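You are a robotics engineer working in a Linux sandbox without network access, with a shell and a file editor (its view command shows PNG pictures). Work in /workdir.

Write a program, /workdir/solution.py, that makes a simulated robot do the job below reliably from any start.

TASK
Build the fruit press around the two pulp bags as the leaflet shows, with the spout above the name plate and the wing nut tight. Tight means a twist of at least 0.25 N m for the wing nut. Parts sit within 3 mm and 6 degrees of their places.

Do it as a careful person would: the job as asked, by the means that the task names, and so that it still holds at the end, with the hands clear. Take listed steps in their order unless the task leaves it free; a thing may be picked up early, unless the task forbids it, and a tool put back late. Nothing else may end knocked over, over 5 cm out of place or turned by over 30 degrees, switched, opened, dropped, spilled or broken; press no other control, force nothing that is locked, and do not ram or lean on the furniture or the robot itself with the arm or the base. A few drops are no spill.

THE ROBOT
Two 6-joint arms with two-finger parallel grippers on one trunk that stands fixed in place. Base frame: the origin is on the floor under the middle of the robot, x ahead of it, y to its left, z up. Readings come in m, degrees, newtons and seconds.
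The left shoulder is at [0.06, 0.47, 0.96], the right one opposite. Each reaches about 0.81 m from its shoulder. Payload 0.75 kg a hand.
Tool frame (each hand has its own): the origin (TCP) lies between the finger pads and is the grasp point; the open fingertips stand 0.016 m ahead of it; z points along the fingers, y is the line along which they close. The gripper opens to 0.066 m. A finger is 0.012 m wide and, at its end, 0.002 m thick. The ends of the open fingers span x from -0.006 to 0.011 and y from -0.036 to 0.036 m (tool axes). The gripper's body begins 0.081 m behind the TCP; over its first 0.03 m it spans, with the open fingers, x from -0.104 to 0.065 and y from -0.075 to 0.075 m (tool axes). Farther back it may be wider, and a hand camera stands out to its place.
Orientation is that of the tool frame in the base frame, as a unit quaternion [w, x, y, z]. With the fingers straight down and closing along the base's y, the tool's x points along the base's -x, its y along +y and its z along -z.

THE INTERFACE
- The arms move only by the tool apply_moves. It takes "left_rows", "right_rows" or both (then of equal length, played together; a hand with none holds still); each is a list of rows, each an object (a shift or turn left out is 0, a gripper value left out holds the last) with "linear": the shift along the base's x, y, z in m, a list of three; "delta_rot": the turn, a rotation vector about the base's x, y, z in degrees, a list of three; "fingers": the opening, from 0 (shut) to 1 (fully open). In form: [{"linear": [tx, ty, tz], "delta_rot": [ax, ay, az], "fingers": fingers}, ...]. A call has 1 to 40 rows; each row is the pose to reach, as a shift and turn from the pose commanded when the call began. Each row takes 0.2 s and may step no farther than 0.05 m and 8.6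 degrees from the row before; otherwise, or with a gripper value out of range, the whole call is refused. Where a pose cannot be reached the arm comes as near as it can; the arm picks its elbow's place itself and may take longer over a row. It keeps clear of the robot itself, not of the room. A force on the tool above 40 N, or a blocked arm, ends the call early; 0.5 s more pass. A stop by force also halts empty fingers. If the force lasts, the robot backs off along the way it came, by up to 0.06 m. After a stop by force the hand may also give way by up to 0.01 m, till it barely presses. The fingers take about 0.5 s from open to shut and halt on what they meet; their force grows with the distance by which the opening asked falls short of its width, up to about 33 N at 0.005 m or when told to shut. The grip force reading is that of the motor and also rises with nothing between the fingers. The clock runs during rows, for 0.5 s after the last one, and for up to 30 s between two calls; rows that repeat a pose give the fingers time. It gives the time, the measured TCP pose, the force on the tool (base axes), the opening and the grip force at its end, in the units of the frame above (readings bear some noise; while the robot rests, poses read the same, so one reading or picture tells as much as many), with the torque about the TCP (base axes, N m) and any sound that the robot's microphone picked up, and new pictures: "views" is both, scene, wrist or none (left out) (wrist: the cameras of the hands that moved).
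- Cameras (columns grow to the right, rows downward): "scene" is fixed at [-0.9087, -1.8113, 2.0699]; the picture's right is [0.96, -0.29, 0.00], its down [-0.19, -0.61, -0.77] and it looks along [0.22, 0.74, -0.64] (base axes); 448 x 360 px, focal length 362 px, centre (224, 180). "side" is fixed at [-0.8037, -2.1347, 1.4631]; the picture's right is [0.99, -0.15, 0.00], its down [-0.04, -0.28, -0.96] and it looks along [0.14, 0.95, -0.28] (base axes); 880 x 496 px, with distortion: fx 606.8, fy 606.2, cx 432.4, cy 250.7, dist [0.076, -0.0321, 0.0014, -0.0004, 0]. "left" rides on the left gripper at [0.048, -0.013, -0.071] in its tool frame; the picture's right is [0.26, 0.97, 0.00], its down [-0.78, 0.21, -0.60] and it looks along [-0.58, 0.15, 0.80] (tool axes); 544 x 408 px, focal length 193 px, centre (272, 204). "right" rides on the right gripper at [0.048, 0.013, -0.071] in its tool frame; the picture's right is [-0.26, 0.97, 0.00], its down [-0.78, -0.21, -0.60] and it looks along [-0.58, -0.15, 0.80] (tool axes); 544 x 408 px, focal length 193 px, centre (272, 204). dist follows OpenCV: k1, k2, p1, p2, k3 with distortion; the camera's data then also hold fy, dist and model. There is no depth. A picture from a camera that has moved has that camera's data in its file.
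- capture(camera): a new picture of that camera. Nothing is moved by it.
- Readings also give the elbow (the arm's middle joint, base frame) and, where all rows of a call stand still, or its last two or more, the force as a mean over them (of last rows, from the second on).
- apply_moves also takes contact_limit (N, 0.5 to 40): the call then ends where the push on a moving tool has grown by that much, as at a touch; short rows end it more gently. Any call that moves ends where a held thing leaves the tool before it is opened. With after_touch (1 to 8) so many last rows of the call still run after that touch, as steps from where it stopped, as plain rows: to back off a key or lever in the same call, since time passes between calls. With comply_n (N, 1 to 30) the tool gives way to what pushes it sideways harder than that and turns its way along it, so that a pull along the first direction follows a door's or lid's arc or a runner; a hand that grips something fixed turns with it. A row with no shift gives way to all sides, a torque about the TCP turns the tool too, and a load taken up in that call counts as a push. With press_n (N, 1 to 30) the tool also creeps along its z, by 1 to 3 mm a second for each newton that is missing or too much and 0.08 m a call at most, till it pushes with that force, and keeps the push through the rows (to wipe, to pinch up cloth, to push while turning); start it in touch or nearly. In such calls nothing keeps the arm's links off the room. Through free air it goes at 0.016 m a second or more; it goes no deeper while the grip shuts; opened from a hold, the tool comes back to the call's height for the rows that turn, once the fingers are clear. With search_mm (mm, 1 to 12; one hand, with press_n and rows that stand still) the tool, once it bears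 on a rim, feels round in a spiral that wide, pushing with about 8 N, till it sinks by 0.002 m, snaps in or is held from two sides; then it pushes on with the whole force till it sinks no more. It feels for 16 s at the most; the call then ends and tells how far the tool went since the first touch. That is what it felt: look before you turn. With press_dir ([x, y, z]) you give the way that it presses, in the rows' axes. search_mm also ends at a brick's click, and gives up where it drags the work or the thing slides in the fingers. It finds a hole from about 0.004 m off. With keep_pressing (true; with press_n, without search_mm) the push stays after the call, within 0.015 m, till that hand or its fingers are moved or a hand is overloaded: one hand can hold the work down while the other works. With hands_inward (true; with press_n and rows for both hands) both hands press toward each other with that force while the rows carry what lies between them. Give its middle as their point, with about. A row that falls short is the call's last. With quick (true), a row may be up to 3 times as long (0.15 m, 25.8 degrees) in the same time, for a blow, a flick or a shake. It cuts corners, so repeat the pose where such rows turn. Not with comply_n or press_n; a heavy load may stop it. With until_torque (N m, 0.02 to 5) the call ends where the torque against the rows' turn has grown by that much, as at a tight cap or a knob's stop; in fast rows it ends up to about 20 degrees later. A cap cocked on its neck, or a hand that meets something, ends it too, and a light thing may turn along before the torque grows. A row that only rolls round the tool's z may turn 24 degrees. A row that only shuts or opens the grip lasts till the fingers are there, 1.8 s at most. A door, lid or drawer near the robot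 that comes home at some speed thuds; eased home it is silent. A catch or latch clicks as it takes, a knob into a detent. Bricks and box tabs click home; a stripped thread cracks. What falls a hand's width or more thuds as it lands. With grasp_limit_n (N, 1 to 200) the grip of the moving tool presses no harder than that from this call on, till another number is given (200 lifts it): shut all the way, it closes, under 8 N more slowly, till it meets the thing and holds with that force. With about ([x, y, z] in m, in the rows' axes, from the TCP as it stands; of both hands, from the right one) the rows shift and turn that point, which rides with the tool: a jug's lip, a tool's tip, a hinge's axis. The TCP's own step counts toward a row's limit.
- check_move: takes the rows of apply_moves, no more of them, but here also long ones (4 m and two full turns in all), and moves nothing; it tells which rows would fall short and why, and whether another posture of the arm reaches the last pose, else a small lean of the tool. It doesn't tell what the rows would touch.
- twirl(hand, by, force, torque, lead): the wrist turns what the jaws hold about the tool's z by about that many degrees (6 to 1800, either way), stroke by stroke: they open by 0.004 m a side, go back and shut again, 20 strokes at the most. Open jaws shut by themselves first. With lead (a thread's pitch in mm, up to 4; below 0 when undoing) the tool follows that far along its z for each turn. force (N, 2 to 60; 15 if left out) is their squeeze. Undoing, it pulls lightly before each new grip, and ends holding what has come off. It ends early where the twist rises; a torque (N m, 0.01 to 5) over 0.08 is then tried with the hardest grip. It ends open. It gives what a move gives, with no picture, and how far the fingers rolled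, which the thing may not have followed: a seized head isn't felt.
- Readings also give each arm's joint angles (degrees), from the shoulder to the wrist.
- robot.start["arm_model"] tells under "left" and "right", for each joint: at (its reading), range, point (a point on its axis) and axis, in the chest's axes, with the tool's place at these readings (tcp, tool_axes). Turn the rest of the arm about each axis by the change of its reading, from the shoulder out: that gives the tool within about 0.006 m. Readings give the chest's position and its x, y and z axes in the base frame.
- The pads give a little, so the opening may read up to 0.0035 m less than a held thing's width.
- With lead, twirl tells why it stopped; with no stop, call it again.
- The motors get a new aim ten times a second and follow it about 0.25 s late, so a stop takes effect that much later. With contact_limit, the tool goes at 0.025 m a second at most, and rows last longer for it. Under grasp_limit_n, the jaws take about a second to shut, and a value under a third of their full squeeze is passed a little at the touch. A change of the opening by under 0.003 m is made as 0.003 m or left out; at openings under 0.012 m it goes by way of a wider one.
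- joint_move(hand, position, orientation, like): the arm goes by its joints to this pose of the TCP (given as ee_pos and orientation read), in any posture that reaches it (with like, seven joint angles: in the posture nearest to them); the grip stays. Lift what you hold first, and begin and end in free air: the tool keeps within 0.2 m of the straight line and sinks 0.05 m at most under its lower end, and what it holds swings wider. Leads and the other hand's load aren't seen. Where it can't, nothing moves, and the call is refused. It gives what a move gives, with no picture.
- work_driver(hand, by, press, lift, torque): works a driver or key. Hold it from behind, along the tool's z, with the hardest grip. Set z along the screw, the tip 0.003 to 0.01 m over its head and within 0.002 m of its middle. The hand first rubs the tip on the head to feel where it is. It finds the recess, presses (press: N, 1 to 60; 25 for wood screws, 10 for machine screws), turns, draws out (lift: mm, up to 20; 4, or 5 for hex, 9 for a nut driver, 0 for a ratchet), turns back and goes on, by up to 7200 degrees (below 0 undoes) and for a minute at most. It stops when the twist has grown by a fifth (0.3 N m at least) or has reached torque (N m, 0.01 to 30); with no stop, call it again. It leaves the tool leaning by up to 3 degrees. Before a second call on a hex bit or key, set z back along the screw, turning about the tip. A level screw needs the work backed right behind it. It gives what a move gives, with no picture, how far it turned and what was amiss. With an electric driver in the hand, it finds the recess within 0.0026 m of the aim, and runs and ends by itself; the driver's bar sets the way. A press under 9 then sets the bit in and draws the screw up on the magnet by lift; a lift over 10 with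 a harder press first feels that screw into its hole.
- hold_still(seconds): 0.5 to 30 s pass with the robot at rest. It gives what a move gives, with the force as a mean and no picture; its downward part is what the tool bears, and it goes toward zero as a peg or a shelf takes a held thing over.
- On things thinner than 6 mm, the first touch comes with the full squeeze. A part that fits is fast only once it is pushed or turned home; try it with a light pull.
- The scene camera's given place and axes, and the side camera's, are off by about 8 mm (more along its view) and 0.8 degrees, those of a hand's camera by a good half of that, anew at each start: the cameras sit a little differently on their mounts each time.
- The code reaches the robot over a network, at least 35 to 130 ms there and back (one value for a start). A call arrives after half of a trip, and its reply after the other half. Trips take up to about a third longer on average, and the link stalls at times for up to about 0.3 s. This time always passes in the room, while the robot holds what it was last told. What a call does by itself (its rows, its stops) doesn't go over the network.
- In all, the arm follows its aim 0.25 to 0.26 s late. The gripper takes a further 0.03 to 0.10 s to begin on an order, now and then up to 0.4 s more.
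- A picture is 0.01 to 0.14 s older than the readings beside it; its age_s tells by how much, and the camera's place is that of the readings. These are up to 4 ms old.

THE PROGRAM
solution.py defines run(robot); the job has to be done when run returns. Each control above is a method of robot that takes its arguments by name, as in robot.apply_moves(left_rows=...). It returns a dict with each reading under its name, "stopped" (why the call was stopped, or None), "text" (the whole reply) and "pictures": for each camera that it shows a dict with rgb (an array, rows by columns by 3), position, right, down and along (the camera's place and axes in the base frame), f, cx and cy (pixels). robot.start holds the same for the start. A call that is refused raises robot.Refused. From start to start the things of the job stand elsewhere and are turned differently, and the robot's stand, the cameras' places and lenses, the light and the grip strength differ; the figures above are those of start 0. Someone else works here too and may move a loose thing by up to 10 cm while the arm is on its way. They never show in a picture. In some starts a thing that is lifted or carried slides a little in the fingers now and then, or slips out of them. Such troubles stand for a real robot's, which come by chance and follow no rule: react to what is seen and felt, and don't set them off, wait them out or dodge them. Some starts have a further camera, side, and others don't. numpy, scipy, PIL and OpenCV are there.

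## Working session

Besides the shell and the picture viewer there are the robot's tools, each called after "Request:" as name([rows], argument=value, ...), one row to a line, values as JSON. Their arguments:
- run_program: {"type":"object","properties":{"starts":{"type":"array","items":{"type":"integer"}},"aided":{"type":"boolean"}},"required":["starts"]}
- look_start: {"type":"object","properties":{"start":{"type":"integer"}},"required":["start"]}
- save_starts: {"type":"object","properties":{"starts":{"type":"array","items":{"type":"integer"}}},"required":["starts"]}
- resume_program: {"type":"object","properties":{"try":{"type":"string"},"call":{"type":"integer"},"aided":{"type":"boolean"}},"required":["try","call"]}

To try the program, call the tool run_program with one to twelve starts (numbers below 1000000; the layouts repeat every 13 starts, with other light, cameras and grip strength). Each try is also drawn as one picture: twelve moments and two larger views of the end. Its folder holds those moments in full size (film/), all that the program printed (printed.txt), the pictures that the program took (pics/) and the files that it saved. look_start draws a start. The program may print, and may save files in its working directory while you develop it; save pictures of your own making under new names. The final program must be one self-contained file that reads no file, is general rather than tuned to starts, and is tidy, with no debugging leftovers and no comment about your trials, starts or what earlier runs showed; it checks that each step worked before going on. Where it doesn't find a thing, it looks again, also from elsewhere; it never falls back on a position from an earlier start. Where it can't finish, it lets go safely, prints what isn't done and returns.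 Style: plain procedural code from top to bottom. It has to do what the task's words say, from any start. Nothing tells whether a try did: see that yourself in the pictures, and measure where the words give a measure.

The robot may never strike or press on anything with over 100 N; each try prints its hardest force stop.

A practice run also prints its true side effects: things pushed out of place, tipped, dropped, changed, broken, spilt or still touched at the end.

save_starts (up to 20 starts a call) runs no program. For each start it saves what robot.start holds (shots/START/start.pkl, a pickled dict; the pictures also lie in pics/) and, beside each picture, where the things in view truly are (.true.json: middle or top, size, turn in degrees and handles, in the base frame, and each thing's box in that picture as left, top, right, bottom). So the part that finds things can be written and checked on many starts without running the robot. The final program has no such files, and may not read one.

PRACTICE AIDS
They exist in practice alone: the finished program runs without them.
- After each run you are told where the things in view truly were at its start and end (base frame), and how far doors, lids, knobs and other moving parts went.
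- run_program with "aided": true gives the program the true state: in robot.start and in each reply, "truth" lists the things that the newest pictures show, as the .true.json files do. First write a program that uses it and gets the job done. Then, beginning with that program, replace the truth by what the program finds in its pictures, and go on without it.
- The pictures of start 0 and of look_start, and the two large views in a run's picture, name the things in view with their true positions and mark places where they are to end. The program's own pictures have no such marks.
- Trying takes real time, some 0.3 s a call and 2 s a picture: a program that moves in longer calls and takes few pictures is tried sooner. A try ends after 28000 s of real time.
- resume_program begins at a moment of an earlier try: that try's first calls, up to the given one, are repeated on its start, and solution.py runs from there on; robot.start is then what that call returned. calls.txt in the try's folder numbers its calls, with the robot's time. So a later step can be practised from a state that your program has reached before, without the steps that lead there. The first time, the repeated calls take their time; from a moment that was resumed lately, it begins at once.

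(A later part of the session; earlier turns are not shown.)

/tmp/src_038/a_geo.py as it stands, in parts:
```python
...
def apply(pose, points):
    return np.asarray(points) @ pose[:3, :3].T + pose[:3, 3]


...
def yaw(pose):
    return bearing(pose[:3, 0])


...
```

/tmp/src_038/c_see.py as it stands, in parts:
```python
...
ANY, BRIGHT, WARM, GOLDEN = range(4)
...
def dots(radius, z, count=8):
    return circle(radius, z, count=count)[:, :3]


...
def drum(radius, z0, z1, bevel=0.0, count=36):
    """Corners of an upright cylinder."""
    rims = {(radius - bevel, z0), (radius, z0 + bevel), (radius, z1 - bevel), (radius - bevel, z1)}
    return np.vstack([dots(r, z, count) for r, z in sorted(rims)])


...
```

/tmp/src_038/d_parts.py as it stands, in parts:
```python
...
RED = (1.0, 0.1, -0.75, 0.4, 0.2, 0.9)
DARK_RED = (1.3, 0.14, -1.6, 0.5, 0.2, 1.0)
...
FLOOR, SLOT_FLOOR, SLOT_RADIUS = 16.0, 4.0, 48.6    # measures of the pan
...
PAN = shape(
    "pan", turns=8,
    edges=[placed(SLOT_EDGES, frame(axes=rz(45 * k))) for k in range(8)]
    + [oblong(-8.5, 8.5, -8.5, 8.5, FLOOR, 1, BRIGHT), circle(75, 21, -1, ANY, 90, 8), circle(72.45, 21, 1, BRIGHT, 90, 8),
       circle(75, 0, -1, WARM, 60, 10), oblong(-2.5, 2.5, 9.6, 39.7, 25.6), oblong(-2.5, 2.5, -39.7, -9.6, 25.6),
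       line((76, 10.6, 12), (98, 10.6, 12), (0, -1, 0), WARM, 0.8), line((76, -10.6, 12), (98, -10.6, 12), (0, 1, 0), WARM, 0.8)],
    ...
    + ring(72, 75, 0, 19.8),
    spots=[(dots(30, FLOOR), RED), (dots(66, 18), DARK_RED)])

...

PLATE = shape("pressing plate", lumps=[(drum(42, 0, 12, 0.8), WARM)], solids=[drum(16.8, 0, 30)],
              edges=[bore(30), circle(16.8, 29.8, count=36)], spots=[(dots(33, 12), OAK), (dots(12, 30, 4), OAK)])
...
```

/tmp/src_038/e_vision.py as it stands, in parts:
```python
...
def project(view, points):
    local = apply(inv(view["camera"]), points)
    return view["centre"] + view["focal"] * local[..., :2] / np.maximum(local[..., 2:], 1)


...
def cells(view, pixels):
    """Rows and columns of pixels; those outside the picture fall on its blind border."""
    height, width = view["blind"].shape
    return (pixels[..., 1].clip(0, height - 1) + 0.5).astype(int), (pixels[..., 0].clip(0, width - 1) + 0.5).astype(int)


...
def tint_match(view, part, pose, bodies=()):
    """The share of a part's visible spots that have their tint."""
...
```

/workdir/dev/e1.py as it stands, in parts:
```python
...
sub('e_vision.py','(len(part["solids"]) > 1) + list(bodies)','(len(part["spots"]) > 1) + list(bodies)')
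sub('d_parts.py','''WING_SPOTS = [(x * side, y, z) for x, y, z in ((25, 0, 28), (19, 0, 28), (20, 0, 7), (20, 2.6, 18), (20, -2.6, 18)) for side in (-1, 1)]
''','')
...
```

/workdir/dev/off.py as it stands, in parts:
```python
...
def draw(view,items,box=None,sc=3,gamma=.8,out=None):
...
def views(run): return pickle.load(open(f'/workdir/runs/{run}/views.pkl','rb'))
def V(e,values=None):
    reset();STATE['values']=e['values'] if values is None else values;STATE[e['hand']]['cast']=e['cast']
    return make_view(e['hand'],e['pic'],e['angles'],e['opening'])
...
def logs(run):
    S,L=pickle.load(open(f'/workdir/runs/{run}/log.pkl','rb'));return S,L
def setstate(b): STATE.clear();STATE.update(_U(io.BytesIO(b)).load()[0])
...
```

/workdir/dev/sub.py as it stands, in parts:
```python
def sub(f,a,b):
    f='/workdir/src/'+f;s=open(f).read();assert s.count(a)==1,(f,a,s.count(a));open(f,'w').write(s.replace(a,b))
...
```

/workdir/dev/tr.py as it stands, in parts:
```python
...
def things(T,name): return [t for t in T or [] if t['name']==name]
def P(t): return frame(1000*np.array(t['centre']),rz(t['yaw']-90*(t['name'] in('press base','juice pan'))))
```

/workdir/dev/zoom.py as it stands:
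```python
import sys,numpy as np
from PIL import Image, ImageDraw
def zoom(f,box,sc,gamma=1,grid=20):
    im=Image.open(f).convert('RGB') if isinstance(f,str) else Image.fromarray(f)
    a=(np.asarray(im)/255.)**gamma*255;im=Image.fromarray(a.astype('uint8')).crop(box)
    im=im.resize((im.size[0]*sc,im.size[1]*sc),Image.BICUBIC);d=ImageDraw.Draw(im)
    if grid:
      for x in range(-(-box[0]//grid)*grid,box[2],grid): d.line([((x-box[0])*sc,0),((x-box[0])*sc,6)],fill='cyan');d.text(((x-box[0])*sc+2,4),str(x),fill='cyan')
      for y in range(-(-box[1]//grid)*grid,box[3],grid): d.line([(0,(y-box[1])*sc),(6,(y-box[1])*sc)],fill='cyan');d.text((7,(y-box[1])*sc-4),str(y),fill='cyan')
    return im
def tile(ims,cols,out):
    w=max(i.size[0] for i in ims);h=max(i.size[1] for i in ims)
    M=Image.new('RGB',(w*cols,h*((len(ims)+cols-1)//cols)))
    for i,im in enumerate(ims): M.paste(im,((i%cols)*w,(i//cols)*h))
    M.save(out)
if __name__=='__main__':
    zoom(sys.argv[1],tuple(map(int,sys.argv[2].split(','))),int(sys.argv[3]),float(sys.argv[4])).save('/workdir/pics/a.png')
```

```bash
cd /workdir && cat src/a_geo.py src/b_arm.py src/g_plan.py
```

```text
"""Builds the fruit press. Lengths are in mm, angles in degrees, poses are 4 x 4 matrices."""
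import cv2
import numpy as np
from scipy.optimize import least_squares
from scipy.spatial import ConvexHull
from scipy.spatial.transform import Rotation

TABLE = 750.0
HANDS = ("left", "right")
STATE = {}


class Mishap(Exception):
    """Something did not go as meant; the step can be tried again."""


# ---------------------------------------------------------------- geometry

def turn(vector):
    return cv2.Rodrigues(np.radians(np.asarray(vector, float)))[0]


def rz(angle):
    return turn([0, 0, angle])


def ry(angle):
    return turn([0, angle, 0])


def frame(place=(0, 0, 0), axes=np.eye(3)):
    pose = np.eye(4)
    pose[:3, :3], pose[:3, 3] = axes, place
    return pose


def inv(pose):
    return frame(-pose[:3, :3].T @ pose[:3, 3], pose[:3, :3].T)


def apply(pose, points):
    return np.asarray(points) @ pose[:3, :3].T + pose[:3, 3]


def shifted(pose, shift):
    return frame(pose[:3, 3] + shift, pose[:3, :3])


def raised(pose, height):
    return shifted(pose, [0, 0, height])


def turned(pose, count=24):
    """A pose with its turns about its own z."""
    return [pose @ frame(axes=rz(360 * k / count)) for k in range(count)]


def nudge(pose, step):
    return frame(pose[:3, 3] + step[:3], turn(step[3:]) @ pose[:3, :3])


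def gap(pose, other):
    """The shift and turn that lead from other to pose."""
    spin = Rotation.from_matrix(pose[:3, :3] @ other[:3, :3].T).as_rotvec(degrees=True)
    return np.r_[pose[:3, 3] - other[:3, 3], spin]


def size(vector):
    return float(np.linalg.norm(vector))


def apart(pose, other):
    """Distance as seen from above."""
    return size(pose[:2, 3] - other[:2, 3])


def bearing(vector):
    return float(np.degrees(np.arctan2(vector[1], vector[0])))


def yaw(pose):
    return bearing(pose[:3, 0])


def tilt(pose):
    return float(np.degrees(np.arccos(np.clip(pose[2, 2], -1, 1))))


def wrap(angle, period=360):
    return (angle + period / 2) % period - period / 2


def spread(pose, sigmas, about=None):
    """Covariance of a pose that may shift along and turn about the axes of the frame about."""
    about = frame(pose[:3, 3]) if about is None else about
    axes, lever = about[:3, :3].T, pose[:3, 3] - about[:3, 3]
    modes = np.block([[axes, np.zeros((3, 3))], [np.radians(np.cross(axes, lever)), axes]])
    return modes.T @ np.diag(np.square(sigmas)) @ modes


# ---------------------------------------------------------------- arms

SIDE = {"left": -1, "right": 1}
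SHOULDER = {"left": np.array([60, 470, 960.0]), "right": np.array([60, -470, 960.0])}
UPPER_ARM, ELBOW_BEND, FOREARM, WRIST = 305.86, 11.227, 300.0, 199.7
LOWEST = np.array([-120, -60, 27, -150, 10, -170])
HIGHEST = np.array([120, 66, 160, 150, 120, 170])
FRICTION = np.array([0.3, 0.7, 0.45, 0.1, 0.1, 0.3])    # how far each joint trails its command
SAG = np.array([0, 0.15, 0.17, 0.8, 0.6, 0])            # degrees for each N m of weight
DOWN = np.diag([-1.0, 1, -1])
OPEN = 66.0


def links(hand, q):
    """The tool's pose, and a point and the axis of each joint."""
    side = SIDE[hand]
    waist = rz(side * q[0])
    fore = waist @ ry(q[1] + q[2])
    rolled = fore @ rz(side * q[3])
    axes = rolled @ ry(q[4]) @ rz(side * q[5])
    shoulder = SHOULDER[hand]
    elbow = shoulder + UPPER_ARM * (waist @ ry(q[1] + ELBOW_BEND))[:, 2]
    wrist = elbow + FOREARM * fore[:, 2]
    return (frame(wrist + WRIST * axes[:, 2], axes), [shoulder, shoulder, elbow, wrist, wrist, wrist],
            [side * waist[:, 2], waist[:, 1], waist[:, 1], side * fore[:, 2], rolled[:, 1], side * axes[:, 2]])


def solve(hand, pose):
    """Joint angles for a pose; the arm is stretched where the pose is too far."""
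    side = SIDE[hand]
    wrist = pose[:3, 3] - WRIST * pose[:3, 2] - SHOULDER[hand]
    bend = np.arccos(np.clip((wrist @ wrist - UPPER_ARM ** 2 - FOREARM ** 2) / (2 * UPPER_ARM * FOREARM), -1, 1))
    upper = np.arctan2(size(wrist[:2]), wrist[2]) - np.arctan2(FOREARM * np.sin(bend), UPPER_ARM + FOREARM * np.cos(bend))
    rest = (rz(bearing(wrist)) @ ry(np.degrees(upper + bend))).T @ pose[:3, :3]
    return np.array([side * bearing(wrist), np.degrees(upper) - ELBOW_BEND, np.degrees(bend) + ELBOW_BEND,
                     side * bearing(rest[:, 2]), tilt(rest), side * bearing([-rest[2, 0], rest[2, 1]])])


def sag(hand, q):
    """How far the arm's own weight pulls each joint off its command."""
    tool, points, axes = links(hand, q)
    shoulder, elbow, wrist = points[1:4]
    masses = [(0.79, shoulder + 0.68 * (elbow - shoulder), 2), (0.73, elbow + 0.62 * (wrist - elbow), 3),
              (0.72, wrist + 92 * tool[:3, 2] - 10 * tool[:3, 0], 6)]
    return SAG * [sum(np.cross(centre - points[j], [0, 0, -0.00981 * mass]) @ axes[j]
                      for mass, centre, borne_by in masses if j < borne_by) for j in range(6)]


def errors(hand, values=None):
    """The calibration of an arm: six joint offsets, the shift and turn of its camera, the shift of its shoulder."""
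    start = 15 * HANDS.index(hand)
    return (STATE["values"] if values is None else values)[start:start + 15]


def true_pose(hand, angles, values=None):
    known = errors(hand, values)
    return shifted(links(hand, angles + known[:6])[0], known[12:])


def motor_angles(hand, pose):
    known = errors(hand)
    return solve(hand, shifted(pose, -known[12:])) - known[:6]


def leeway(hand, pose):
    """How far inside their working ranges the joints are at a pose."""
    q = motor_angles(hand, pose)
    return min((q - LOWEST).min(), (HIGHEST - q).min())


def tool_pose(hand):
    """Where the tool truly is."""
    return true_pose(hand, STATE[hand]["angles"])


def aim(hand):
    """Where the tool was last sent."""
    return true_pose(hand, STATE[hand]["aim"])


def heading(hand, place):
    return bearing(np.asarray(place)[:2] - SHOULDER[hand][:2])


def leaning(toward, lean, roll=0):
    """Tool axes with the fingers pointing lean degrees off the vertical, toward a bearing."""
    return rz(toward) @ ry(-lean) @ DOWN @ rz(roll)


def take_readings(reply):
    STATE["reply"] = reply
    for hand in HANDS:
        axes = Rotation.from_quat(np.roll(reply[hand + "_orientation"], -1)).as_matrix()
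        STATE[hand]["angles"] = solve(hand, frame(1000 * np.array(reply[hand + "_ee_pos"]), axes))
        STATE[hand]["opening"] = 1000 * reply[hand + "_opening"]


def correct_command(hand, gain):
    """Brings the notion of the commanded pose into line with where the free arm rests."""
    arm = STATE[hand]
    miss = gap(links(hand, arm["angles"])[0], links(hand, arm["aim"])[0])
    if size(miss[:3]) > 8 or size(miss[3:]) > 2.5:
        gain = 1
    arm["command"] = nudge(arm["command"], gain * miss)


def send(hand, path, opening=None, gain=0.0, **options):
    """Plays a list of motor angles, one for each row. False if the torque asked for ended it."""
    arm = STATE[hand]
    while path:
        piece, path = path[:22], path[22:]
        poses = [links(hand, q - sag(hand, q))[0] for q in piece]
        steps = [gap(pose, arm["command"]) for pose in poses]
        count = int(max(size(steps[0][:3]) / 40, size(steps[0][3:]) / 7)) + 1
        steps = [steps[0] * k / count for k in range(1, count)] + steps
        rows = [{"linear": (step[:3] / 1000).tolist(), "delta_rot": step[3:].tolist()} for step in steps]
        if opening is not None:
            rows[0]["fingers"] = float(np.clip(opening / OPEN, 0, 1))
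        take_readings(STATE["robot"].apply_moves(**{hand + "_rows": rows}, **options))
        arm["command"], arm["aim"] = poses[-1], piece[-1]
        if STATE["reply"]["stopped"]:
            arm["aim"] = arm["angles"]
            arm["command"] = links(hand, arm["angles"] - sag(hand, arm["angles"]) / 2)[0]
            if "until_torque" in options:
                return False
            raise Mishap(STATE["reply"]["stopped"])
    if gain:
        correct_command(hand, gain)
    return True


def route(hand, start, goal, pace):
    """Motor angles along a straight line, eased at both ends; pace is the longest step."""
    first, last = motor_angles(hand, start), motor_angles(hand, goal)
    swing = np.abs(last - first)
    spin = swing[5] + 0.5 * (swing[0] + swing[3] + swing[4])
    count = max(1, int(np.ceil(1.3 * max(size(goal[:3, 3] - start[:3, 3]) / pace, spin / 7))))
    while True:
        shares = np.linspace(0, 1, count + 1)
        shares -= 0.3 * np.sin(2 * np.pi * shares) / (2 * np.pi)
        poses = [frame(start[:3, 3] + share * (goal[:3, 3] - start[:3, 3]),
                       true_pose(hand, first + share * (last - first))[:3, :3]) for share in shares]
        if max(size(gap(a, b)[3:]) for a, b in zip(poses, poses[1:])) < 7:
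            return [motor_angles(hand, pose) for pose in poses]
        count += 1 + count // 6


def move(hand, *goals, pace=30.0, opening=None, free=True, **options):
    """Moves the tool through poses, leading each joint by its friction. free says that it ends touching nothing."""
    path, start = [STATE[hand]["aim"]], aim(hand)
    for goal in goals:
        if leeway(hand, goal) < min(-5, leeway(hand, start) - 1):
            raise Mishap("a place is out of reach")
        path += route(hand, start, goal, pace)[1:]
        start = goal
    rows, lead = [path[0]], np.zeros(6)
    for before, q in zip(path, path[1:]):
        lead = np.clip(lead + 4 * (q - before), -1, 1)
        rows.append(q + lead * FRICTION)
    return send(hand, rows + [rows[-1], rows[-1], path[-1]], opening, 0.5 * free, **options)


def shake(hand, goal, gain=0.0):
    """Shakes the joints free of their friction."""
    q = motor_angles(hand, goal)
    send(hand, [q + (-1) ** k * (2.4 - 0.2 * k) * FRICTION * [1, 1, -1, 1, 1, 1] for k in range(13)], gain=gain)


def settle(hand, goal, within=0.7):
    """Brings the free tool to rest near a goal."""
    if size(gap(goal, aim(hand))) > 4:
        move(hand, goal, pace=10)
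    for gain in (0.9, 0.6, 0.6, 0.6):
        shake(hand, goal, gain)
        if size(gap(tool_pose(hand), goal)[:3] * [1, 1, 0.7]) < within:
            break


def sink(hand, goal):
    """Brings the tool the last bit to a goal at which it may touch something."""
    move(hand, goal, pace=5, free=False)
    shake(hand, goal)
    miss = gap(goal, tool_pose(hand))[:3]
    if size(miss) > 1.5:
        shake(hand, shifted(goal, miss.clip(-3, 3)))


def fingers(hand, opening, **options):
    """Opens or shuts the jaws and gives the opening that they reach."""
    send(hand, [STATE[hand]["aim"]] * 6, opening, **options)
    return STATE[hand]["opening"]


# ---------------------------------------------------------------- room to move

HAND_BODY = shape("gripper", solids=GRIPPER)
HAND_FINGER = shape("finger", solids=FINGER)
STAND_FRONT, STAND_TOP = 175.0, 835.0       # the robot's own stand


def built():
    return [(part, STATE["press"] @ place) for part, place in STATE["built"]]


def bodies(but=None):
    """All things known, or all but the loose one at a pose."""
    return built() + [(part, pose) for part, pose in STATE["loose"] if pose is not but]


def obstacles(things):
    return np.vstack([apply(pose, part["cloud"]) for part, pose in things])


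def distance(solids, points):
    return min((points @ planes[:, :3].T + planes[:, 3]).max(1).min(initial=40) for planes in solids)


def clearance(pose, opening, points, load=None):
    """How far the gripper and its load are from the table, the stand and the points. Fingers may come nearer."""
    local = apply(inv(pose), points)
    local = local[(np.abs(local + [0, 0, 60]) < [170, 130, 210]).all(1)]
    beside = distance(HAND_FINGER["solids"], np.c_[local[:, 0], np.abs(local[:, 1]) - opening / 2, local[:, 2]])
    corners = apply(pose, HAND_BODY["corners"])
    gaps = [distance(HAND_BODY["solids"], local), beside + 8, max(2.5, 5 * beside + 2),
            corners[:, 2].min() - TABLE - 8, (corners[:, ::2] - [STAND_FRONT, STAND_TOP]).max(1).min()]
    if load:
        part, held = load
        low, high, local = part["corners"].min(0), part["corners"].max(0), apply(inv(held), local)
        gaps.append(np.maximum(low - local, local - high).max(1).min(initial=40))
    return min(gaps)


def lowest_point(pose, load):
    points = [TIP] if not load else np.vstack([TIP, apply(load[1], load[0]["corners"])])
    return apply(pose, points)[:, 2].min()


def travel(hand, goal, opening=None):
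    """Goes up, across and down to a pose, on the lowest way that is clear."""
    if size(gap(goal, aim(hand)) * [1, 1, 0, 1, 1, 1]) < 20:
        move(hand, goal, pace=10, opening=opening)
        return
    arm, points, ways = STATE[hand], obstacles(bodies()), []
    for height in TABLE + np.arange(105, 260, 25):
        vias = [within_reach(hand, raised(pose, max(0, height - lowest_point(pose, arm["load"])))) for pose in (aim(hand), goal)]
        room = min(clearance(true_pose(hand, q), OPEN, points, arm["load"]) for q in route(hand, *vias, 20))
        ways.append((room, vias))
        if room > 18:
            break
    vias = max(ways, key=lambda way: way[0])[1]
    if size(gap(vias[0], aim(hand))) > 2:
        move(hand, vias[0], pace=20)
    for pose in (vias[1], goal):
        move(hand, pose, pace=20 if arm["load"] else 30, opening=opening)


def easiest(hand, poses, grip, opening, points, lift):
    """Of several poses of a part, the one where a grip has most room, also when lifted. Gives the room and the index."""
    rooms = []
    for pose in poses:
        tool = pose @ grip
        joints = min(leeway(hand, tool), leeway(hand, raised(tool, lift)))
        free = clearance(tool, opening, points) - 5 if joints > -5 else 0
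        strain = np.abs(motor_angles(hand, tool)) @ [0, 0, 0, 0.01, 0, 0.003]
        rooms.append(min(joints, free, 8) + 0.03 * min(joints, free, 25) - strain)
    return max(rooms), int(np.argmax(rooms))
```

```bash
cd /workdir && cat src/e_vision.py; cat dev/sub.py dev/mk.sh dev/t10.py dev/t8.py
```

```text
# ---------------------------------------------------------------- seeing

def mount(hand, values=None):
    """The camera's pose in the tool frame."""
    side = SIDE[hand]
    right, along = np.array([-side * 0.25624, 0.96661, 0]), np.array([-0.57684, -side * 0.15292, 0.80241])
    return nudge(frame([48, 13 * side, -71], np.c_[right, np.cross(along, right), along]), errors(hand, values)[6:12])


def project(view, points):
    local = apply(inv(view["camera"]), points)
    return view["centre"] + view["focal"] * local[..., :2] / np.maximum(local[..., 2:], 1)


def outline(view, corners):
    return cv2.convexHull(project(view, corners).clip(-9999, 9999).round().astype(np.int32))


def orient(view):
    """Sets a view's poses and the mask of its fingers by the present calibration."""
    view["tool"] = true_pose(view["hand"], view["angles"])
    view["camera"] = view["tool"] @ mount(view["hand"])
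    mask = np.zeros(view["image"].shape[:2], np.uint8)
    for corners in jaws(view["opening"]):
        cv2.fillConvexPoly(mask, outline(view, apply(view["tool"], corners)), 1)
    mask[[0, -1]] = mask[:, [0, -1]] = 1
    view["blind"] = cv2.dilate(mask, np.ones((7, 7))) > 0
    return view


def make_view(hand, picture, angles, opening):
    image = np.asarray(picture["rgb"], np.float32)
    view = orient({"hand": hand, "angles": angles, "opening": opening, "image": image, "focal": picture["f"],
                   "centre": np.array([picture["cx"], picture["cy"]]) - 0.5, "maps": {}})
    logs = np.log(cv2.GaussianBlur(image, (0, 0), 1) + 8)
    tints = np.dstack([logs[..., 0] - logs[..., 1], logs[..., 1] - logs[..., 2], logs.mean(2)])
    upper = tints[:200][~view["blind"][:200]]
    cast = STATE[hand].setdefault("cast", np.median(upper[:, :2], 0))
    grey = upper[np.argsort(np.abs(upper[:, :2] - cast).sum(1))[:len(upper) // 3], 2]
    view["tints"] = tints - np.float32([*cast, np.percentile(grey, 60)])
    return view


def look(hand):
    take_readings(STATE["robot"].apply_moves(**{hand + "_rows": [{"linear": [0, 0, 0]}]}, views="wrist"))
    return make_view(hand, STATE["reply"]["pictures"][hand], STATE[hand]["angles"], STATE[hand]["opening"])


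def cells(view, pixels):
    """Rows and columns of pixels; those outside the picture fall on its blind border."""
    height, width = view["blind"].shape
    return (pixels[..., 1].clip(0, height - 1) + 0.5).astype(int), (pixels[..., 0].clip(0, width - 1) + 0.5).astype(int)


def seen_edges(view, part, pose, bodies=()):
    """The edges of a part that show in a view, with their pixels and normals."""
    eye = view["camera"][:3, 3]
    local_eye = apply(inv(pose), eye)
    edges = np.vstack([part["edges"]] + [silhouette(corners, local_eye, kind) for corners, kind in part["lumps"]])
    world = placed(edges, pose)
    pixels = project(view, world[:, :3])
    along, side = [project(view, world[:, :3] + 0.1 * world[:, k:k + 3]) - pixels for k in (3, 6)]
    normals = np.c_[along[:, 1], -along[:, 0]] / (np.linalg.norm(along, axis=1)[:, None] + 1e-12)
    normals *= np.where((normals * side).sum(1) < 0, -1, 1)[:, None]
    shown = ~view["blind"][cells(view, pixels)]
    lift = np.clip(4 * local_eye[2] / size(local_eye), -1.5, 1.5)       # edges at the foot of a chamfer still show
    world[:len(part["edges"]), :3] += lift * pose[:3, 2]
    shown[shown] = ~hidden(world[shown, :3], eye, [(part, pose), *bodies])
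    return edges[shown], pixels[shown], normals[shown]


def nearest_edges(view, pixels, normals, kinds, reach):
    """How far along each normal the picture has a fitting edge, and how clear that edge is."""
    steps = np.arange(-reach - 1, reach + 1.01, 0.5)
    profile = 0
    for aside in (-1, 0, 1):
        at = (pixels + aside * normals[:, ::-1] * [-1, 1])[:, None] + steps[:, None] * normals[:, None]
        profile += cv2.remap(view["image"], at.astype(np.float32), None, cv2.INTER_CUBIC, None, cv2.BORDER_REPLICATE) / 3
    slope = profile[:, 3:-1] - profile[:, 1:-3] + 0.5 * (profile[:, 4:] - profile[:, :-4])
    slope /= profile.mean((1, 2))[:, None, None] + 30
    rows = np.arange(len(pixels))
    strength = np.dstack([np.sqrt((slope ** 2).mean(2)), slope @ CHANNELS.T])[rows, :, kinds.astype(int)]
    before, here, after, steps = strength[:, :-2], strength[:, 1:-1], strength[:, 2:], steps[3:-3]
    peaks = (here > before) & (here >= after) & (here > 0.04)
    best = (peaks * np.sqrt(np.abs(here)) * np.exp(-(steps / reach) ** 2)).argmax(1)
    before, here, after, found = before[rows, best], here[rows, best], after[rows, best], peaks[rows, best]
    offsets = steps[best] + 0.25 * (before - after) / np.minimum(before - 2 * here + after, -1e-9)
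    return np.where(found, offsets, 0), np.where(found, np.clip(here / 0.15, 0, 1), 0)


def tint_map(view, tint):
    """How well each pixel matches a tint, from 0 to 1."""
    if tint not in view["maps"]:
        mean, width = np.float32(tint).reshape(2, 3)
        view["maps"][tint] = 1 / (1 + (((view["tints"] - mean) / width) ** 2).sum(2) ** 2)
    return view["maps"][tint]


def shown_spots(view, part, pose, bodies):
    """The spots of a part that nothing hides. Those of a part with one tint may lie within it."""
    hiding = [(part, pose)] * (len(part["spots"]) > 1) + list(bodies)
    return [(points[~hidden(apply(pose, points), view["camera"][:3, 3], hiding)], tint) for points, tint in part["spots"]]


def tint_match(view, part, pose, bodies=()):
    """The share of a part's visible spots that have their tint."""
    matches = []
    for points, tint in shown_spots(view, part, pose, bodies):
        at = cells(view, project(view, apply(pose, points)))
        matches += list(tint_map(view, tint)[at][~view["blind"][at]])
    return (sum(matches) + 0.25) / (len(matches) + 0.5)


def refine(view, part, pose, guess, doubt, bodies=(), reaches=(5, 3, 2, 1.5)):
    """Draws a pose onto the picture's edges. Gives the pose, its merit from 0 to 1, and its information matrix."""
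    prior, camera = np.linalg.inv(doubt), view["camera"]
    for reach in reaches:
        edges, pixels, normals = seen_edges(view, part, pose, bodies)
        if len(edges) < 8:
            return {"pose": pose, "merit": 0.0, "sharpness": 0.0, "information": 0 * prior}
        offsets, clarity = nearest_edges(view, pixels, normals, edges[:, 9], reach)
        for _ in range(3):
            points = apply(pose, edges[:, :3])
            misses = ((project(view, points) - pixels) * normals).sum(1) - offsets
            local = apply(inv(camera), points)
            pull = np.c_[normals, -(normals * local[:, :2]).sum(1) / local[:, 2]] * view["focal"] / local[:, 2:]
            pull = pull @ camera[:3, :3].T
            rows = np.c_[pull, np.radians(np.cross(points - pose[:3, 3], pull))]
            weights = clarity / (1 + (4 * misses / reach) ** 2)
            information = rows.T @ (rows * weights[:, None])
            pose = nudge(pose, -np.linalg.solve(information + prior, rows.T @ (weights * misses) + prior @ gap(pose, guess)))
    sharpness = (clarity * np.exp(-misses ** 2 / (0.75 + (0.4 * view["focal"] / local[:, 2]) ** 2))).sum() / (len(edges) + 10)
    merit = sharpness * np.sqrt(tint_match(view, part, pose, bodies))
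    return {"pose": pose, "merit": merit, "sharpness": sharpness, "information": information}


def best_of(fits, measure="merit"):
    return max(fits, key=lambda found: found[measure])


def edge_maps(view, blur):
    """Nearness to an edge of each of twelve directions and three kinds, for each pixel."""
    maps = view["maps"]
    if "slopes" not in maps:
        smooth = cv2.GaussianBlur(view["image"], (0, 0), 0.8)
        scale = 0.48 * (cv2.GaussianBlur(smooth.mean(2), (0, 0), 3)[..., None] + 30)
        dx, dy = cv2.Sobel(smooth, -1, 1, 0) / scale, cv2.Sobel(smooth, -1, 0, 1) / scale
        xx, xy, yy, kx, ky = (dx * dx).mean(2), (dx * dy).mean(2), (dy * dy).mean(2), dx @ CHANNELS.T, dy @ CHANNELS.T
        maps["slopes"] = []
        for c, s in np.float32([(np.cos(a), np.sin(a)) for a in np.arange(12) * np.pi / 6]):
            power = np.abs(c * c * xx + 2 * c * s * xy + s * s * yy)
            kinds = np.dstack([np.sqrt(power) - np.sqrt(np.abs(xx + yy - power)), c * kx + s * ky - np.abs(c * ky - s * kx)])
            maps["slopes"].append((255 * kinds.clip(0, 1)).astype(np.uint8))
    if blur not in maps:
        maps[blur] = np.array([cv2.GaussianBlur(cv2.dilate(m, np.ones((blur, blur))), (0, 0), blur / 2) for m in maps["slopes"]])
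        maps[blur][:, view["blind"]] = 70
    return maps[blur]


def tint_scores(view, spots, places, axes):
    """For many poses at once, how well the spots match their tints."""
    scores = [np.zeros((len(places), 1))]
    for points, tint in spots:
        at = cells(view, project(view, places[:, None] + points @ axes.transpose(0, 2, 1)))
        scores.append(np.where(view["blind"][at], 0.3, tint_map(view, tint)[at]))
    return np.hstack(scores).mean(1)


def fit(view, part, guess, doubt, bodies=(), count=2500):
    """The best pose of a part near a guess whose covariance is doubt."""
    edges, _, normals = seen_edges(view, part, guess, bodies)
    if len(edges) < 8:
        return refine(view, part, guess, guess, doubt, bodies)
    chosen = np.linspace(0, len(edges) - 1, min(len(edges), 100)).astype(int)
    points, kinds = edges[chosen, :3], edges[chosen, 9].astype(int)
    directions = np.round(np.arctan2(normals[chosen, 1], normals[chosen, 0]) * 6 / np.pi).astype(int) % 12
    spots = shown_spots(view, part, guess, bodies)
    random, root = np.random.default_rng(0), np.linalg.cholesky(doubt)
    draws = random.normal(size=(count, 6)) * np.linspace(0.1, 1.4, count)[:, None] ** 0.5
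    for blur, scatter in ((7, 0.3), (7, 0.15), (3, 0.08), (3, 0)):
        steps = draws @ root.T
        places = guess[:3, 3] + steps[:, :3]
        axes = Rotation.from_rotvec(steps[:, 3:], degrees=True).as_matrix() @ guess[:3, :3]
        rows, columns = cells(view, project(view, places[:, None] + points @ axes.transpose(0, 2, 1)))
        scores = edge_maps(view, blur)[directions, rows, columns, kinds].mean(1) / 255
        scores += 0.3 * tint_scores(view, spots, places, axes) - 0.002 * (draws ** 2).sum(1)
        draws = draws[np.argsort(-scores)]
        if scatter:
            draws = np.repeat(draws[:30], 25, 0) + scatter * random.normal(size=(750, 6))
    starts = [nudge(guess, root @ draws[0]), nudge(guess, root @ draws[8]), guess]
    return best_of(refine(view, part, start, guess, doubt, bodies) for start in starts)


def track(view, part, pose, bodies, about, tight, loose):
    """Fits a part that is expected at a pose; it counts as farther off only where that fits clearly better.
    Gives how surely it is seen, where 1 is enough to tell it from other things, and its pose."""
    near, far = [fit(view, part, pose, spread(pose, sigmas, about), bodies) for sigmas in (tight, loose)]
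    found = far if far["merit"] > 1.2 * near["merit"] + 0.02 else near
    return max(found["merit"], 0.65 * found["sharpness"]) / part["merit"], found["pose"]


def sweep(view, part, rest, keep=5):
    """Likely poses of a part anywhere in a view. rest gives its height and the way it lies."""
    random = np.random.default_rng(0)
    count = 120000 if part["turns"] else 50000
    pixels = random.uniform(size=(count, 2)) * view["blind"].shape[::-1]
    rays = np.c_[(pixels - view["centre"]) / view["focal"], np.ones(count)] @ view["camera"][:3, :3].T
    rays = rays[~view["blind"][cells(view, pixels)] & (rays[:, 2] < -0.4 * np.linalg.norm(rays, axis=1))]
    eye, centre = view["camera"][:3, 3], part["spots"][0][0].mean(0)
    centres = eye + rays * ((apply(rest, centre)[2] - eye[2]) / rays[:, 2:])
    centres = centres[(centres[:, 0] > 170) & (centres[:, 0] < 830) & (np.abs(centres[:, 1]) < 800)]
    if len(centres) == 0:
        return []
    spins = random.uniform(0, 360 * bool(part["turns"]), (len(centres), 1)) * [0, 0, 1]
    axes = Rotation.from_rotvec(spins, degrees=True).as_matrix() @ rest[:3, :3]
    places = centres - axes @ centre
    scores = tint_scores(view, part["spots"], places, axes)
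    best = np.argsort(-scores)[:max(1500, min(30000, int((scores > 0.5).sum())))]
    centres, places, axes, scores = centres[best], places[best], axes[best].transpose(0, 2, 1), scores[best]
    above = apply(inv(rest), [0, 0, 1e4])
    edges = np.vstack([part["edges"]] + [silhouette(corners, above, kind) for corners, kind in part["lumps"]])
    edges = edges[~hidden(edges[:, :3], above, [(part, frame())])]
    edges = edges[np.linspace(0, len(edges) - 1, 48).astype(int)]
    points = places[:, None] + edges[:, :3] @ axes
    pixels = project(view, points)
    along = project(view, points + edges[:, 3:6] @ axes) - pixels
    directions = np.round(np.arctan2(along[..., 0], -along[..., 1]) * 6 / np.pi).astype(int) % 12
    scores *= edge_maps(view, 3)[(directions, *cells(view, pixels), ANY)].mean(1)
    poses = []
    while len(poses) < keep and scores.max() > 20:
        k = scores.argmax()
        poses.append(frame(places[k], axes[k].T))
        scores[np.linalg.norm(centres - centres[k], axis=1) < max(20, 0.5 * np.ptp(part["corners"][:, 1]))] = 0
    return poses


def best_turn(view, part, found, doubt, bodies):
    """Of the turns of a fit that look nearly alike, the one that fits best."""
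    if part["turns"] <= 2 or found["merit"] < 0.15:
        return found
    return best_of((refine(view, part, pose, pose, doubt, bodies) for pose in turned(found["pose"], part["turns"])), "sharpness")


def detect(view, part, rest, keep=4, bodies=(), level=0.4):
    """Fits of a part anywhere in a view, the best first. level is the doubt about its tilt against the camera."""
    found = []
    for pose in sweep(view, part, rest, keep):
        centre = apply(pose, part["spots"][0][0].mean(0))
        doubt = spread(pose, [5, 5, 0.5, level, level, 7 if part["turns"] else 0.1], frame(centre))
        ray = np.r_[centre - view["camera"][:3, 3], 0, 0, 0]
        doubt += np.outer(ray, ray) * (0.015 * level) ** 2
        best = fit(view, part, pose, doubt, bodies, 1200)
        found.append(best_turn(view, part, best, doubt, bodies))
    return sorted(found, key=lambda f: -f["merit"])


def sub(f,a,b):
    f='/workdir/src/'+f;s=open(f).read();assert s.count(a)==1,(f,a,s.count(a));open(f,'w').write(s.replace(a,b))
def redo(f,name,new):
    """replaces a top-level function"""
    import re
    f='/workdir/src/'+f;s=open(f).read();i=s.index('def '+name+'(');m=re.search(r'\n\n+(?=\S)|\n*\Z',s[i:]);j=i+m.start()
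    open(f,'w').write(s[:i]+new.strip('\n')+s[j:] if new else s[:i]+s[i+m.end():])
#!/bin/bash
# mk.sh script [run call|name]: builds a development solution.py
cd /workdir; cat src/*.py dev/hooks.py > solution.py
[ -n "$2" ] && python - $2 $3 >> solution.py <<'P'
import sys,pickle,base64
r,c=sys.argv[1:]
b=pickle.load(open(f'runs/{r}/log.pkl','rb'))[0][int(c)] if c.isdigit() else open(f'runs/{r}/ck_{c}.pkl','rb').read()
print('BLOB =',repr(base64.b64encode(b).decode()))
P
cat dev/$1.py >> solution.py; python -m py_compile solution.py
"""pan hover views: scores of the eight turns, the true one first"""
from tr import *
for run in sys.argv[1:]:
  for i,e in enumerate(views(run)):
    F=[x for x in e['fits'] if x[5]=='sight_loose' and x[0]=='pan'];T=things(e['truth'],'juice pan')
    if not F or not T: continue
    y=yaw(P(T[0]));N=sorted(F[:16:2],key=lambda x:round((yaw(x[1])-y)/45)%8)
    print(run[-2:],i,e['who'][:5],round((yaw(F[0][1])-y)/45)%8,*[f"{100*x[4]['merit']:.0f}/{100*x[4]['sharpness']:.0f}" for x in N])
"""seat checks: sureness with the part there, and of the next part that is not there yet"""
from tr import *
PLATE['lumps']=[(PLATE['lumps'][0][0],ANY)]
R={}
NEXT={14:(PLATE,102),15:(SPACER,132),16:(SPACER,150),17:(WASHER,168),18:(NUT,188)}
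for run in sys.argv[2:]:
  S,L=logs(run)
  for e in views(run):
    F=[x for x in e['fits'] if x[5]=='check_seat']
    if not F: continue
    setstate(S[e['call']-1]);k=STATE['step']
    if k<14: continue
    v=V(e);setstate(S[e['call']-1]);part=part_named(F[0][0]);g=F[0][1]
    def go(part,g):
        sp=1 if part['turns'] else .01
        s,p=track(v,part,g,built(),None,[1.4,1.4,1.4,1.5,1.5,1.8*sp],[5,5,5,9,9,10*sp]);m=gap(p,g)
        return s*(1 if size(m[:2])<3.2 and abs(m[2])<5 and size(m[3:])<6 else -1)
    if k>14: R.setdefault((k,'there'),[]).append(go(part,g))
    if k in NEXT:
        STATE['built'].append((part,inv(STATE['press'])@g));R.setdefault((k+1,'absent'),[]).append(go(NEXT[k][0],STATE['press']@frame([0,0,NEXT[k][1]])))
pickle.dump(R,open(sys.argv[1],'wb'))
```

```bash
cd /workdir/dev && cat tr.py | head -40; ls ../runs | grep 038 | tr '\n' ' '; python t10.py $(ls ../runs | grep -E '^038') 2>&1 | cut -c1-110
```

```text
from off import *
NAMES={'press base':BASE,'juice pan':PAN,'pulp bag':BAG,'basket stave':STAVE,'basket hoop':HOOP,'pressing plate':PLATE,'spacer block':SPACER,'thrust washer':WASHER,'wing nut':NUT}
def things(T,name): return [t for t in T or [] if t['name']==name]
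def P(t): return frame(1000*np.array(t['centre']),rz(t['yaw']-90*(t['name'] in('press base','juice pan'))))
038_start45 038_start46 038_start47 038_start49 038_start51 038_start58 038_start59 038_start60 038_start61 038_start62 038_start63 038_start64 45 37 pick_ 0 81/89 69/76 68/75 68/75 75/82 77/85 72/79 77/85
46 33 pick_ 0 50/77 49/70 52/75 48/75 47/73 45/65 50/73 45/70
46 36 pick_ 2 72/82 64/76 56/66 56/66 63/71 57/68 56/66 63/74
46 39 pick_ 0 44/76 45/70 46/72 44/70 44/73 42/64 46/71 44/69
47 33 pick_ 0 83/87 71/75 71/75 71/74 77/81 80/84 70/74 80/84
49 31 pick_ 0 81/88 70/75 69/74 69/75 76/82 78/84 68/73 79/84
51 29 pick_ 0 52/80 52/76 53/78 51/76 51/78 48/71 51/76 49/74
51 32 pick_ 2 83/91 76/84 67/74 68/74 75/82 68/74 66/73 76/83
51 35 pick_ 0 60/81 58/75 60/79 56/77 58/78 55/71 60/79 55/76
58 33 pick_ 0 81/87 67/72 66/71 67/73 73/79 75/81 66/71 76/82
59 31 pick_ 0 53/84 50/76 53/79 51/81 50/79 47/70 53/80 50/79
60 31 pick_ 0 4/9 3/7 4/7 3/7 4/8 2/6 3/6 4/9
60 34 close 0 91/93 77/79 74/76 74/76 82/84 73/75 73/75 82/84
60 36 pick_ 0 81/90 69/77 68/76 68/76 74/83 77/86 67/74 77/86
61 38 pick_ 0 80/85 67/72 67/71 67/71 72/77 75/80 70/75 76/81
62 33 pick_ 0 78/82 66/69 65/68 65/68 70/74 74/77 64/67 74/77
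63 42 pick_ 0 79/84 64/69 64/68 64/69 70/74 73/78 63/68 73/78
64 32 pick_ 0 63/83 60/78 64/82 60/81 60/79 55/72 63/81 58/78
64 35 pick_ 2 86/91 80/85 68/73 71/75 78/83 71/76 68/72 79/84
64 38 pick_ 0 81/86 71/75 70/75 71/75 75/80 79/85 70/74 80/85
```

View /workdir/pics/a.png

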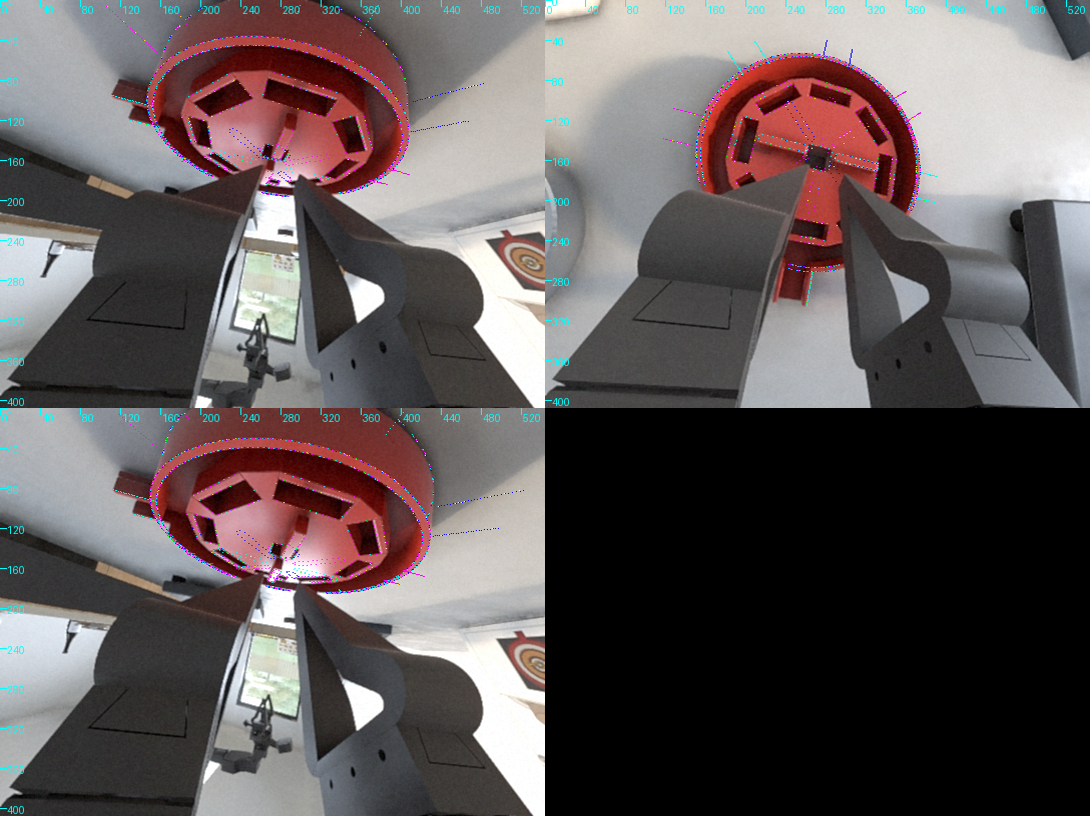

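```bash
cd /workdir/dev && cat off.py | head -60; cat > /tmp/p1.py <<'E'
import sys; sys.path.insert(0,'/workdir/dev')
from sub import *
sub('d_parts.py','lumps=[(drum(42, 0, 12, 0.8), WARM)]','lumps=[(drum(42, 0, 12, 0.8), ANY)]')
sub('d_parts.py','spots=[(dots(30, FLOOR), RED), (dots(66, 18), DARK_RED)])','spots=[(dots(30, FLOOR), RED), (dots(66, 18), DARK_RED), (dots(6, 6, 4) + [87, 0, 0], DARK_RED)])')
E
python /tmp/p1.py
cat > t11.py <<'E'
"""pan hover views anew: sureness of the eight turns, the true one first"""
from tr import *
for run in sys.argv[1:]:
  S,L=logs(run)
  for i,e in enumerate(views(run)):
    F=[x for x in e['fits'] if x[5]=='sight_loose' and x[0]=='pan'];T=things(e['truth'],'juice pan')
    if not F or not T: continue
    v=V(e);setstate(S[e['call']-1])
    y=yaw(P(T[0]));N=sorted(F[:16:2],key=lambda x:round((yaw(x[1])-y)/45)%8)
    if len(N)<8: continue
    out=[]
    for tint in (RED,DARK_RED):
      PAN['spots'][2]=(PAN['spots'][2][0],tint)
      s=[]
      for x in N:
        f=x[4];m=f['sharpness']*np.sqrt(tint_match(v,PAN,f['pose']));s.append(max(m,.65*f['sharpness']))
      at=cells(v,project(v,apply(N[0][4]['pose'],PAN['spots'][2][0])))
      out.append(f"{s[0]:.2f} vs {max(s[1:]):.2f}@{1+np.argmax(s[1:])} 180:{s[4]:.2f}")
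    print(run[-2:],i,*out,v['tints'][at].mean(0).round(2),v['blind'][at].sum(),sep=' | ')
E
python t11.py $(ls ../runs | grep -E '^03[68]') 2>&1 | cut -c1-130
```

```text
"""offline harness: loads the program's source into this namespace"""
import glob,pickle,sys,time
for _f in sorted(glob.glob('/workdir/src/[a-y]_*.py')): exec(compile(open(_f).read(),_f,'exec'))
from zoom import zoom,tile
np.set_printoptions(precision=2,suppress=True,linewidth=170)
def reset(): STATE.clear();STATE.update(values=np.zeros(30),left={},right={},sightings=[],marks={},misfit=0.0,loose=[],built=[],press=frame())
def draw(view,items,box=None,sc=3,gamma=.8,out=None):
    from PIL import ImageDraw
    pts=[seen_edges(view,*it)[1] for it in items];U=np.vstack(pts+[np.zeros((0,2))])
    if box is None: box=(max(0,int(U[:,0].min())-14),max(0,int(U[:,1].min())-14),min(544,int(U[:,0].max())+14),min(408,int(U[:,1].max())+14)) if len(U) else (0,0,544,408)
    if out: sc=max(1,int(min(out[0]/(box[2]-box[0]),out[1]/(box[3]-box[1]))))
    im=zoom(view['image'].astype(np.uint8),box,sc,gamma,40);d=ImageDraw.Draw(im)
    for P,col in zip(pts,['lime','cyan','yellow','magenta','white','blue']*9):
        for x,y in (P+.5-box[:2])*sc: d.rectangle([x-(sc>1),y-(sc>1),x,y],fill=col)
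    return im
def views(run): return pickle.load(open(f'/workdir/runs/{run}/views.pkl','rb'))
def V(e,values=None):
    reset();STATE['values']=e['values'] if values is None else values;STATE[e['hand']]['cast']=e['cast']
    return make_view(e['hand'],e['pic'],e['angles'],e['opening'])
def part_named(n): return next(p for p in globals().values() if isinstance(p,dict) and p.get('name')==n and 'lumps' in p)
import io
class _U(pickle.Unpickler):
    def persistent_load(self,n): return part_named(n)
def logs(run):
    S,L=pickle.load(open(f'/workdir/runs/{run}/log.pkl','rb'));return S,L
def setstate(b): STATE.clear();STATE.update(_U(io.BytesIO(b)).load()[0])
def note(*a): print(*a)
42 | 48 | 0.76 vs 0.75@5 180:0.66 | 0.76 vs 0.75@5 180:0.66 | [ 0.33  0.06 -0.32] | 0
43 | 35 | 0.74 vs 0.77@5 180:0.65 | 0.72 vs 0.77@5 180:0.65 | [ 0.43  0.05 -0.61] | 0
44 | 34 | 0.71 vs 0.70@5 180:0.61 | 0.71 vs 0.70@5 180:0.60 | [ 0.37 -0.   -0.52] | 0
45 | 43 | 0.71 vs 0.75@5 180:0.64 | 0.71 vs 0.75@5 180:0.64 | [ 0.28  0.05 -0.33] | 0
46 | 44 | 0.71 vs 0.70@5 180:0.60 | 0.71 vs 0.70@5 180:0.60 | [ 0.54 -0.02 -1.07] | 0
47 | 31 | 0.75 vs 0.78@7 180:0.68 | 0.74 vs 0.78@7 180:0.68 | [ 0.33  0.02 -0.48] | 0
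48 | 41 | 0.73 vs 0.77@7 180:0.66 | 0.72 vs 0.77@7 180:0.65 | [ 0.39 -0.02 -0.59] | 0
49 | 31 | 0.05 vs 0.06@7 180:0.04 | 0.05 vs 0.06@7 180:0.04 | [ 0.41 -0.   -0.4 ] | 0
49 | 34 | 0.87 vs 0.78@1 180:0.71 | 0.87 vs 0.78@1 180:0.70 | [ 0.76  0.09 -1.3 ] | 4
49 | 36 | 0.77 vs 0.78@5 180:0.69 | 0.77 vs 0.78@5 180:0.68 | [ 0.24 -0.01 -0.29] | 0
50 | 41 | 0.71 vs 0.74@5 180:0.64 | 0.70 vs 0.74@5 180:0.64 | [ 0.35  0.02 -0.38] | 0
51 | 32 | 0.71 vs 0.76@5 180:0.66 | 0.71 vs 0.76@5 180:0.66 | [ 0.27  0.05 -0.28] | 0
52 | 41 | 0.72 vs 0.73@5 180:0.62 | 0.72 vs 0.73@5 180:0.61 | [ 0.46  0.03 -0.64] | 0
54 | 39 | 0.73 vs 0.71@5 180:0.62 | 0.72 vs 0.71@5 180:0.61 | [ 0.42  0.08 -0.49] | 0
45 | 37 | 0.71 vs 0.77@5 180:0.65 | 0.70 vs 0.77@5 180:0.64 | [ 0.3   0.05 -0.37] | 0
46 | 33 | 0.52 vs 0.52@2 180:0.47 | 0.51 vs 0.52@2 180:0.47 | [ 0.99  0.09 -1.21] | 0
46 | 36 | 0.65 vs 0.64@1 180:0.58 | 0.72 vs 0.64@1 180:0.58 | [ 1.09  0.07 -1.96] | 0
46 | 39 | 0.49 vs 0.47@4 180:0.47 | 0.49 vs 0.47@4 180:0.47 | [ 0.94  0.06 -1.07] | 0
47 | 33 | 0.74 vs 0.80@5 180:0.68 | 0.73 vs 0.80@5 180:0.68 | [ 0.32  0.02 -0.47] | 0
49 | 31 | 0.75 vs 0.79@7 180:0.66 | 0.75 vs 0.79@7 180:0.65 | [ 0.22 -0.   -0.28] | 0
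51 | 29 | 0.52 vs 0.53@2 180:0.51 | 0.52 vs 0.53@2 180:0.51 | [ 0.5   0.03 -0.57] | 0
51 | 32 | 0.82 vs 0.76@1 180:0.69 | 0.82 vs 0.76@1 180:0.69 | [ 1.    0.08 -1.42] | 0
51 | 35 | 0.59 vs 0.60@6 180:0.57 | 0.57 vs 0.60@6 180:0.54 | [ 0.56  0.03 -0.69] | 0
58 | 33 | 0.75 vs 0.76@7 180:0.64 | 0.75 vs 0.76@7 180:0.63 | [ 0.31  0.07 -0.41] | 0
59 | 31 | 0.55 vs 0.53@6 180:0.52 | 0.55 vs 0.53@6 180:0.52 | [ 1.03  0.11 -1.27] | 0
60 | 31 | 0.06 vs 0.06@7 180:0.05 | 0.06 vs 0.06@7 180:0.05 | [ 0.98  0.1  -1.34] | 0
60 | 34 | 0.91 vs 0.82@7 180:0.75 | 0.91 vs 0.82@7 180:0.73 | [ 0.74  0.07 -1.11] | 4
60 | 36 | 0.70 vs 0.77@5 180:0.65 | 0.70 vs 0.77@5 180:0.64 | [ 0.25  0.02 -0.26] | 0
61 | 38 | 0.71 vs 0.76@7 180:0.64 | 0.70 vs 0.76@7 180:0.63 | [ 0.39  0.09 -0.65] | 0
62 | 33 | 0.73 vs 0.74@7 180:0.62 | 0.73 vs 0.74@7 180:0.61 | [ 0.34  0.02 -0.59] | 0
63 | 42 | 0.72 vs 0.73@7 180:0.61 | 0.72 vs 0.73@7 180:0.59 | [ 0.35 -0.07 -0.58] | 0
64 | 32 | 0.62 vs 0.64@2 180:0.57 | 0.59 vs 0.64@2 180:0.56 | [ 0.79  0.01 -0.97] | 0
64 | 35 | 0.81 vs 0.80@1 180:0.72 | 0.86 vs 0.80@1 180:0.72 | [ 1.11  0.09 -1.5 ] | 0
64 | 38 | 0.71 vs 0.80@7 180:0.68 | 0.70 vs 0.80@7 180:0.65 | [ 0.29 -0.01 -0.34] | 0
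```

```bash
cd /workdir/dev && cat > /tmp/v1.py <<'E'
import sys; sys.path.insert(0,'/workdir/dev')
from tr import *
from PIL import ImageDraw
ims=[]
for run,i in (('038_start45',37),('038_start51',29),('038_start46',36),('038_start49',31)):
    e=views(run)[i];v=V(e);T=things(e['truth'],'juice pan');y=yaw(P(T[0]))
    F=[x for x in e['fits'] if x[5]=='sight_loose' and x[0]=='pan'];N=sorted(F[:16:2],key=lambda x:round((yaw(x[1])-y)/45)%8)
    p=N[0][4]['pose'];c=project(v,apply(p,[85,0,8])).astype(int);b=(max(0,c[0]-45),max(0,c[1]-32),c[0]+45,c[1]+32)
    im=draw(v,[(PAN,p)],box=b,sc=5);d=ImageDraw.Draw(im)
    for x,yy in (project(v,apply(p,PAN['spots'][2][0]))+.5-b[:2])*5: d.ellipse([x-3,yy-3,x+3,yy+3],fill='blue')
    ims.append(im)
tile(ims,2).save('/workdir/pics/a.png')
E
python /tmp/v1.py
```

```text
Traceback (most recent call last):
  File "/tmp/v1.py", line 12, in <module>
    tile(ims,2).save('/workdir/pics/a.png')
    ~~~~^^^^^^^
TypeError: tile() missing 1 required positional argument: 'out'
```

```bash
cd /workdir/dev && sed -i "s|tile(ims,2).save('/workdir/pics/a.png')|tile(ims,2,'/workdir/pics/a.png')|" /tmp/v1.py && grep -n "def tile" -A6 zoom.py && python /tmp/v1.py
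```

```text
11:def tile(ims,cols,out):
12-    w=max(i.size[0] for i in ims);h=max(i.size[1] for i in ims)
13-    M=Image.new('RGB',(w*cols,h*((len(ims)+cols-1)//cols)))
14-    for i,im in enumerate(ims): M.paste(im,((i%cols)*w,(i//cols)*h))
15-    M.save(out)
16-if __name__=='__main__':
17-    zoom(sys.argv[1],tuple(map(int,sys.argv[2].split(','))),int(sys.argv[3]),float(sys.argv[4])).save('/workdir/pics/a.png')
```

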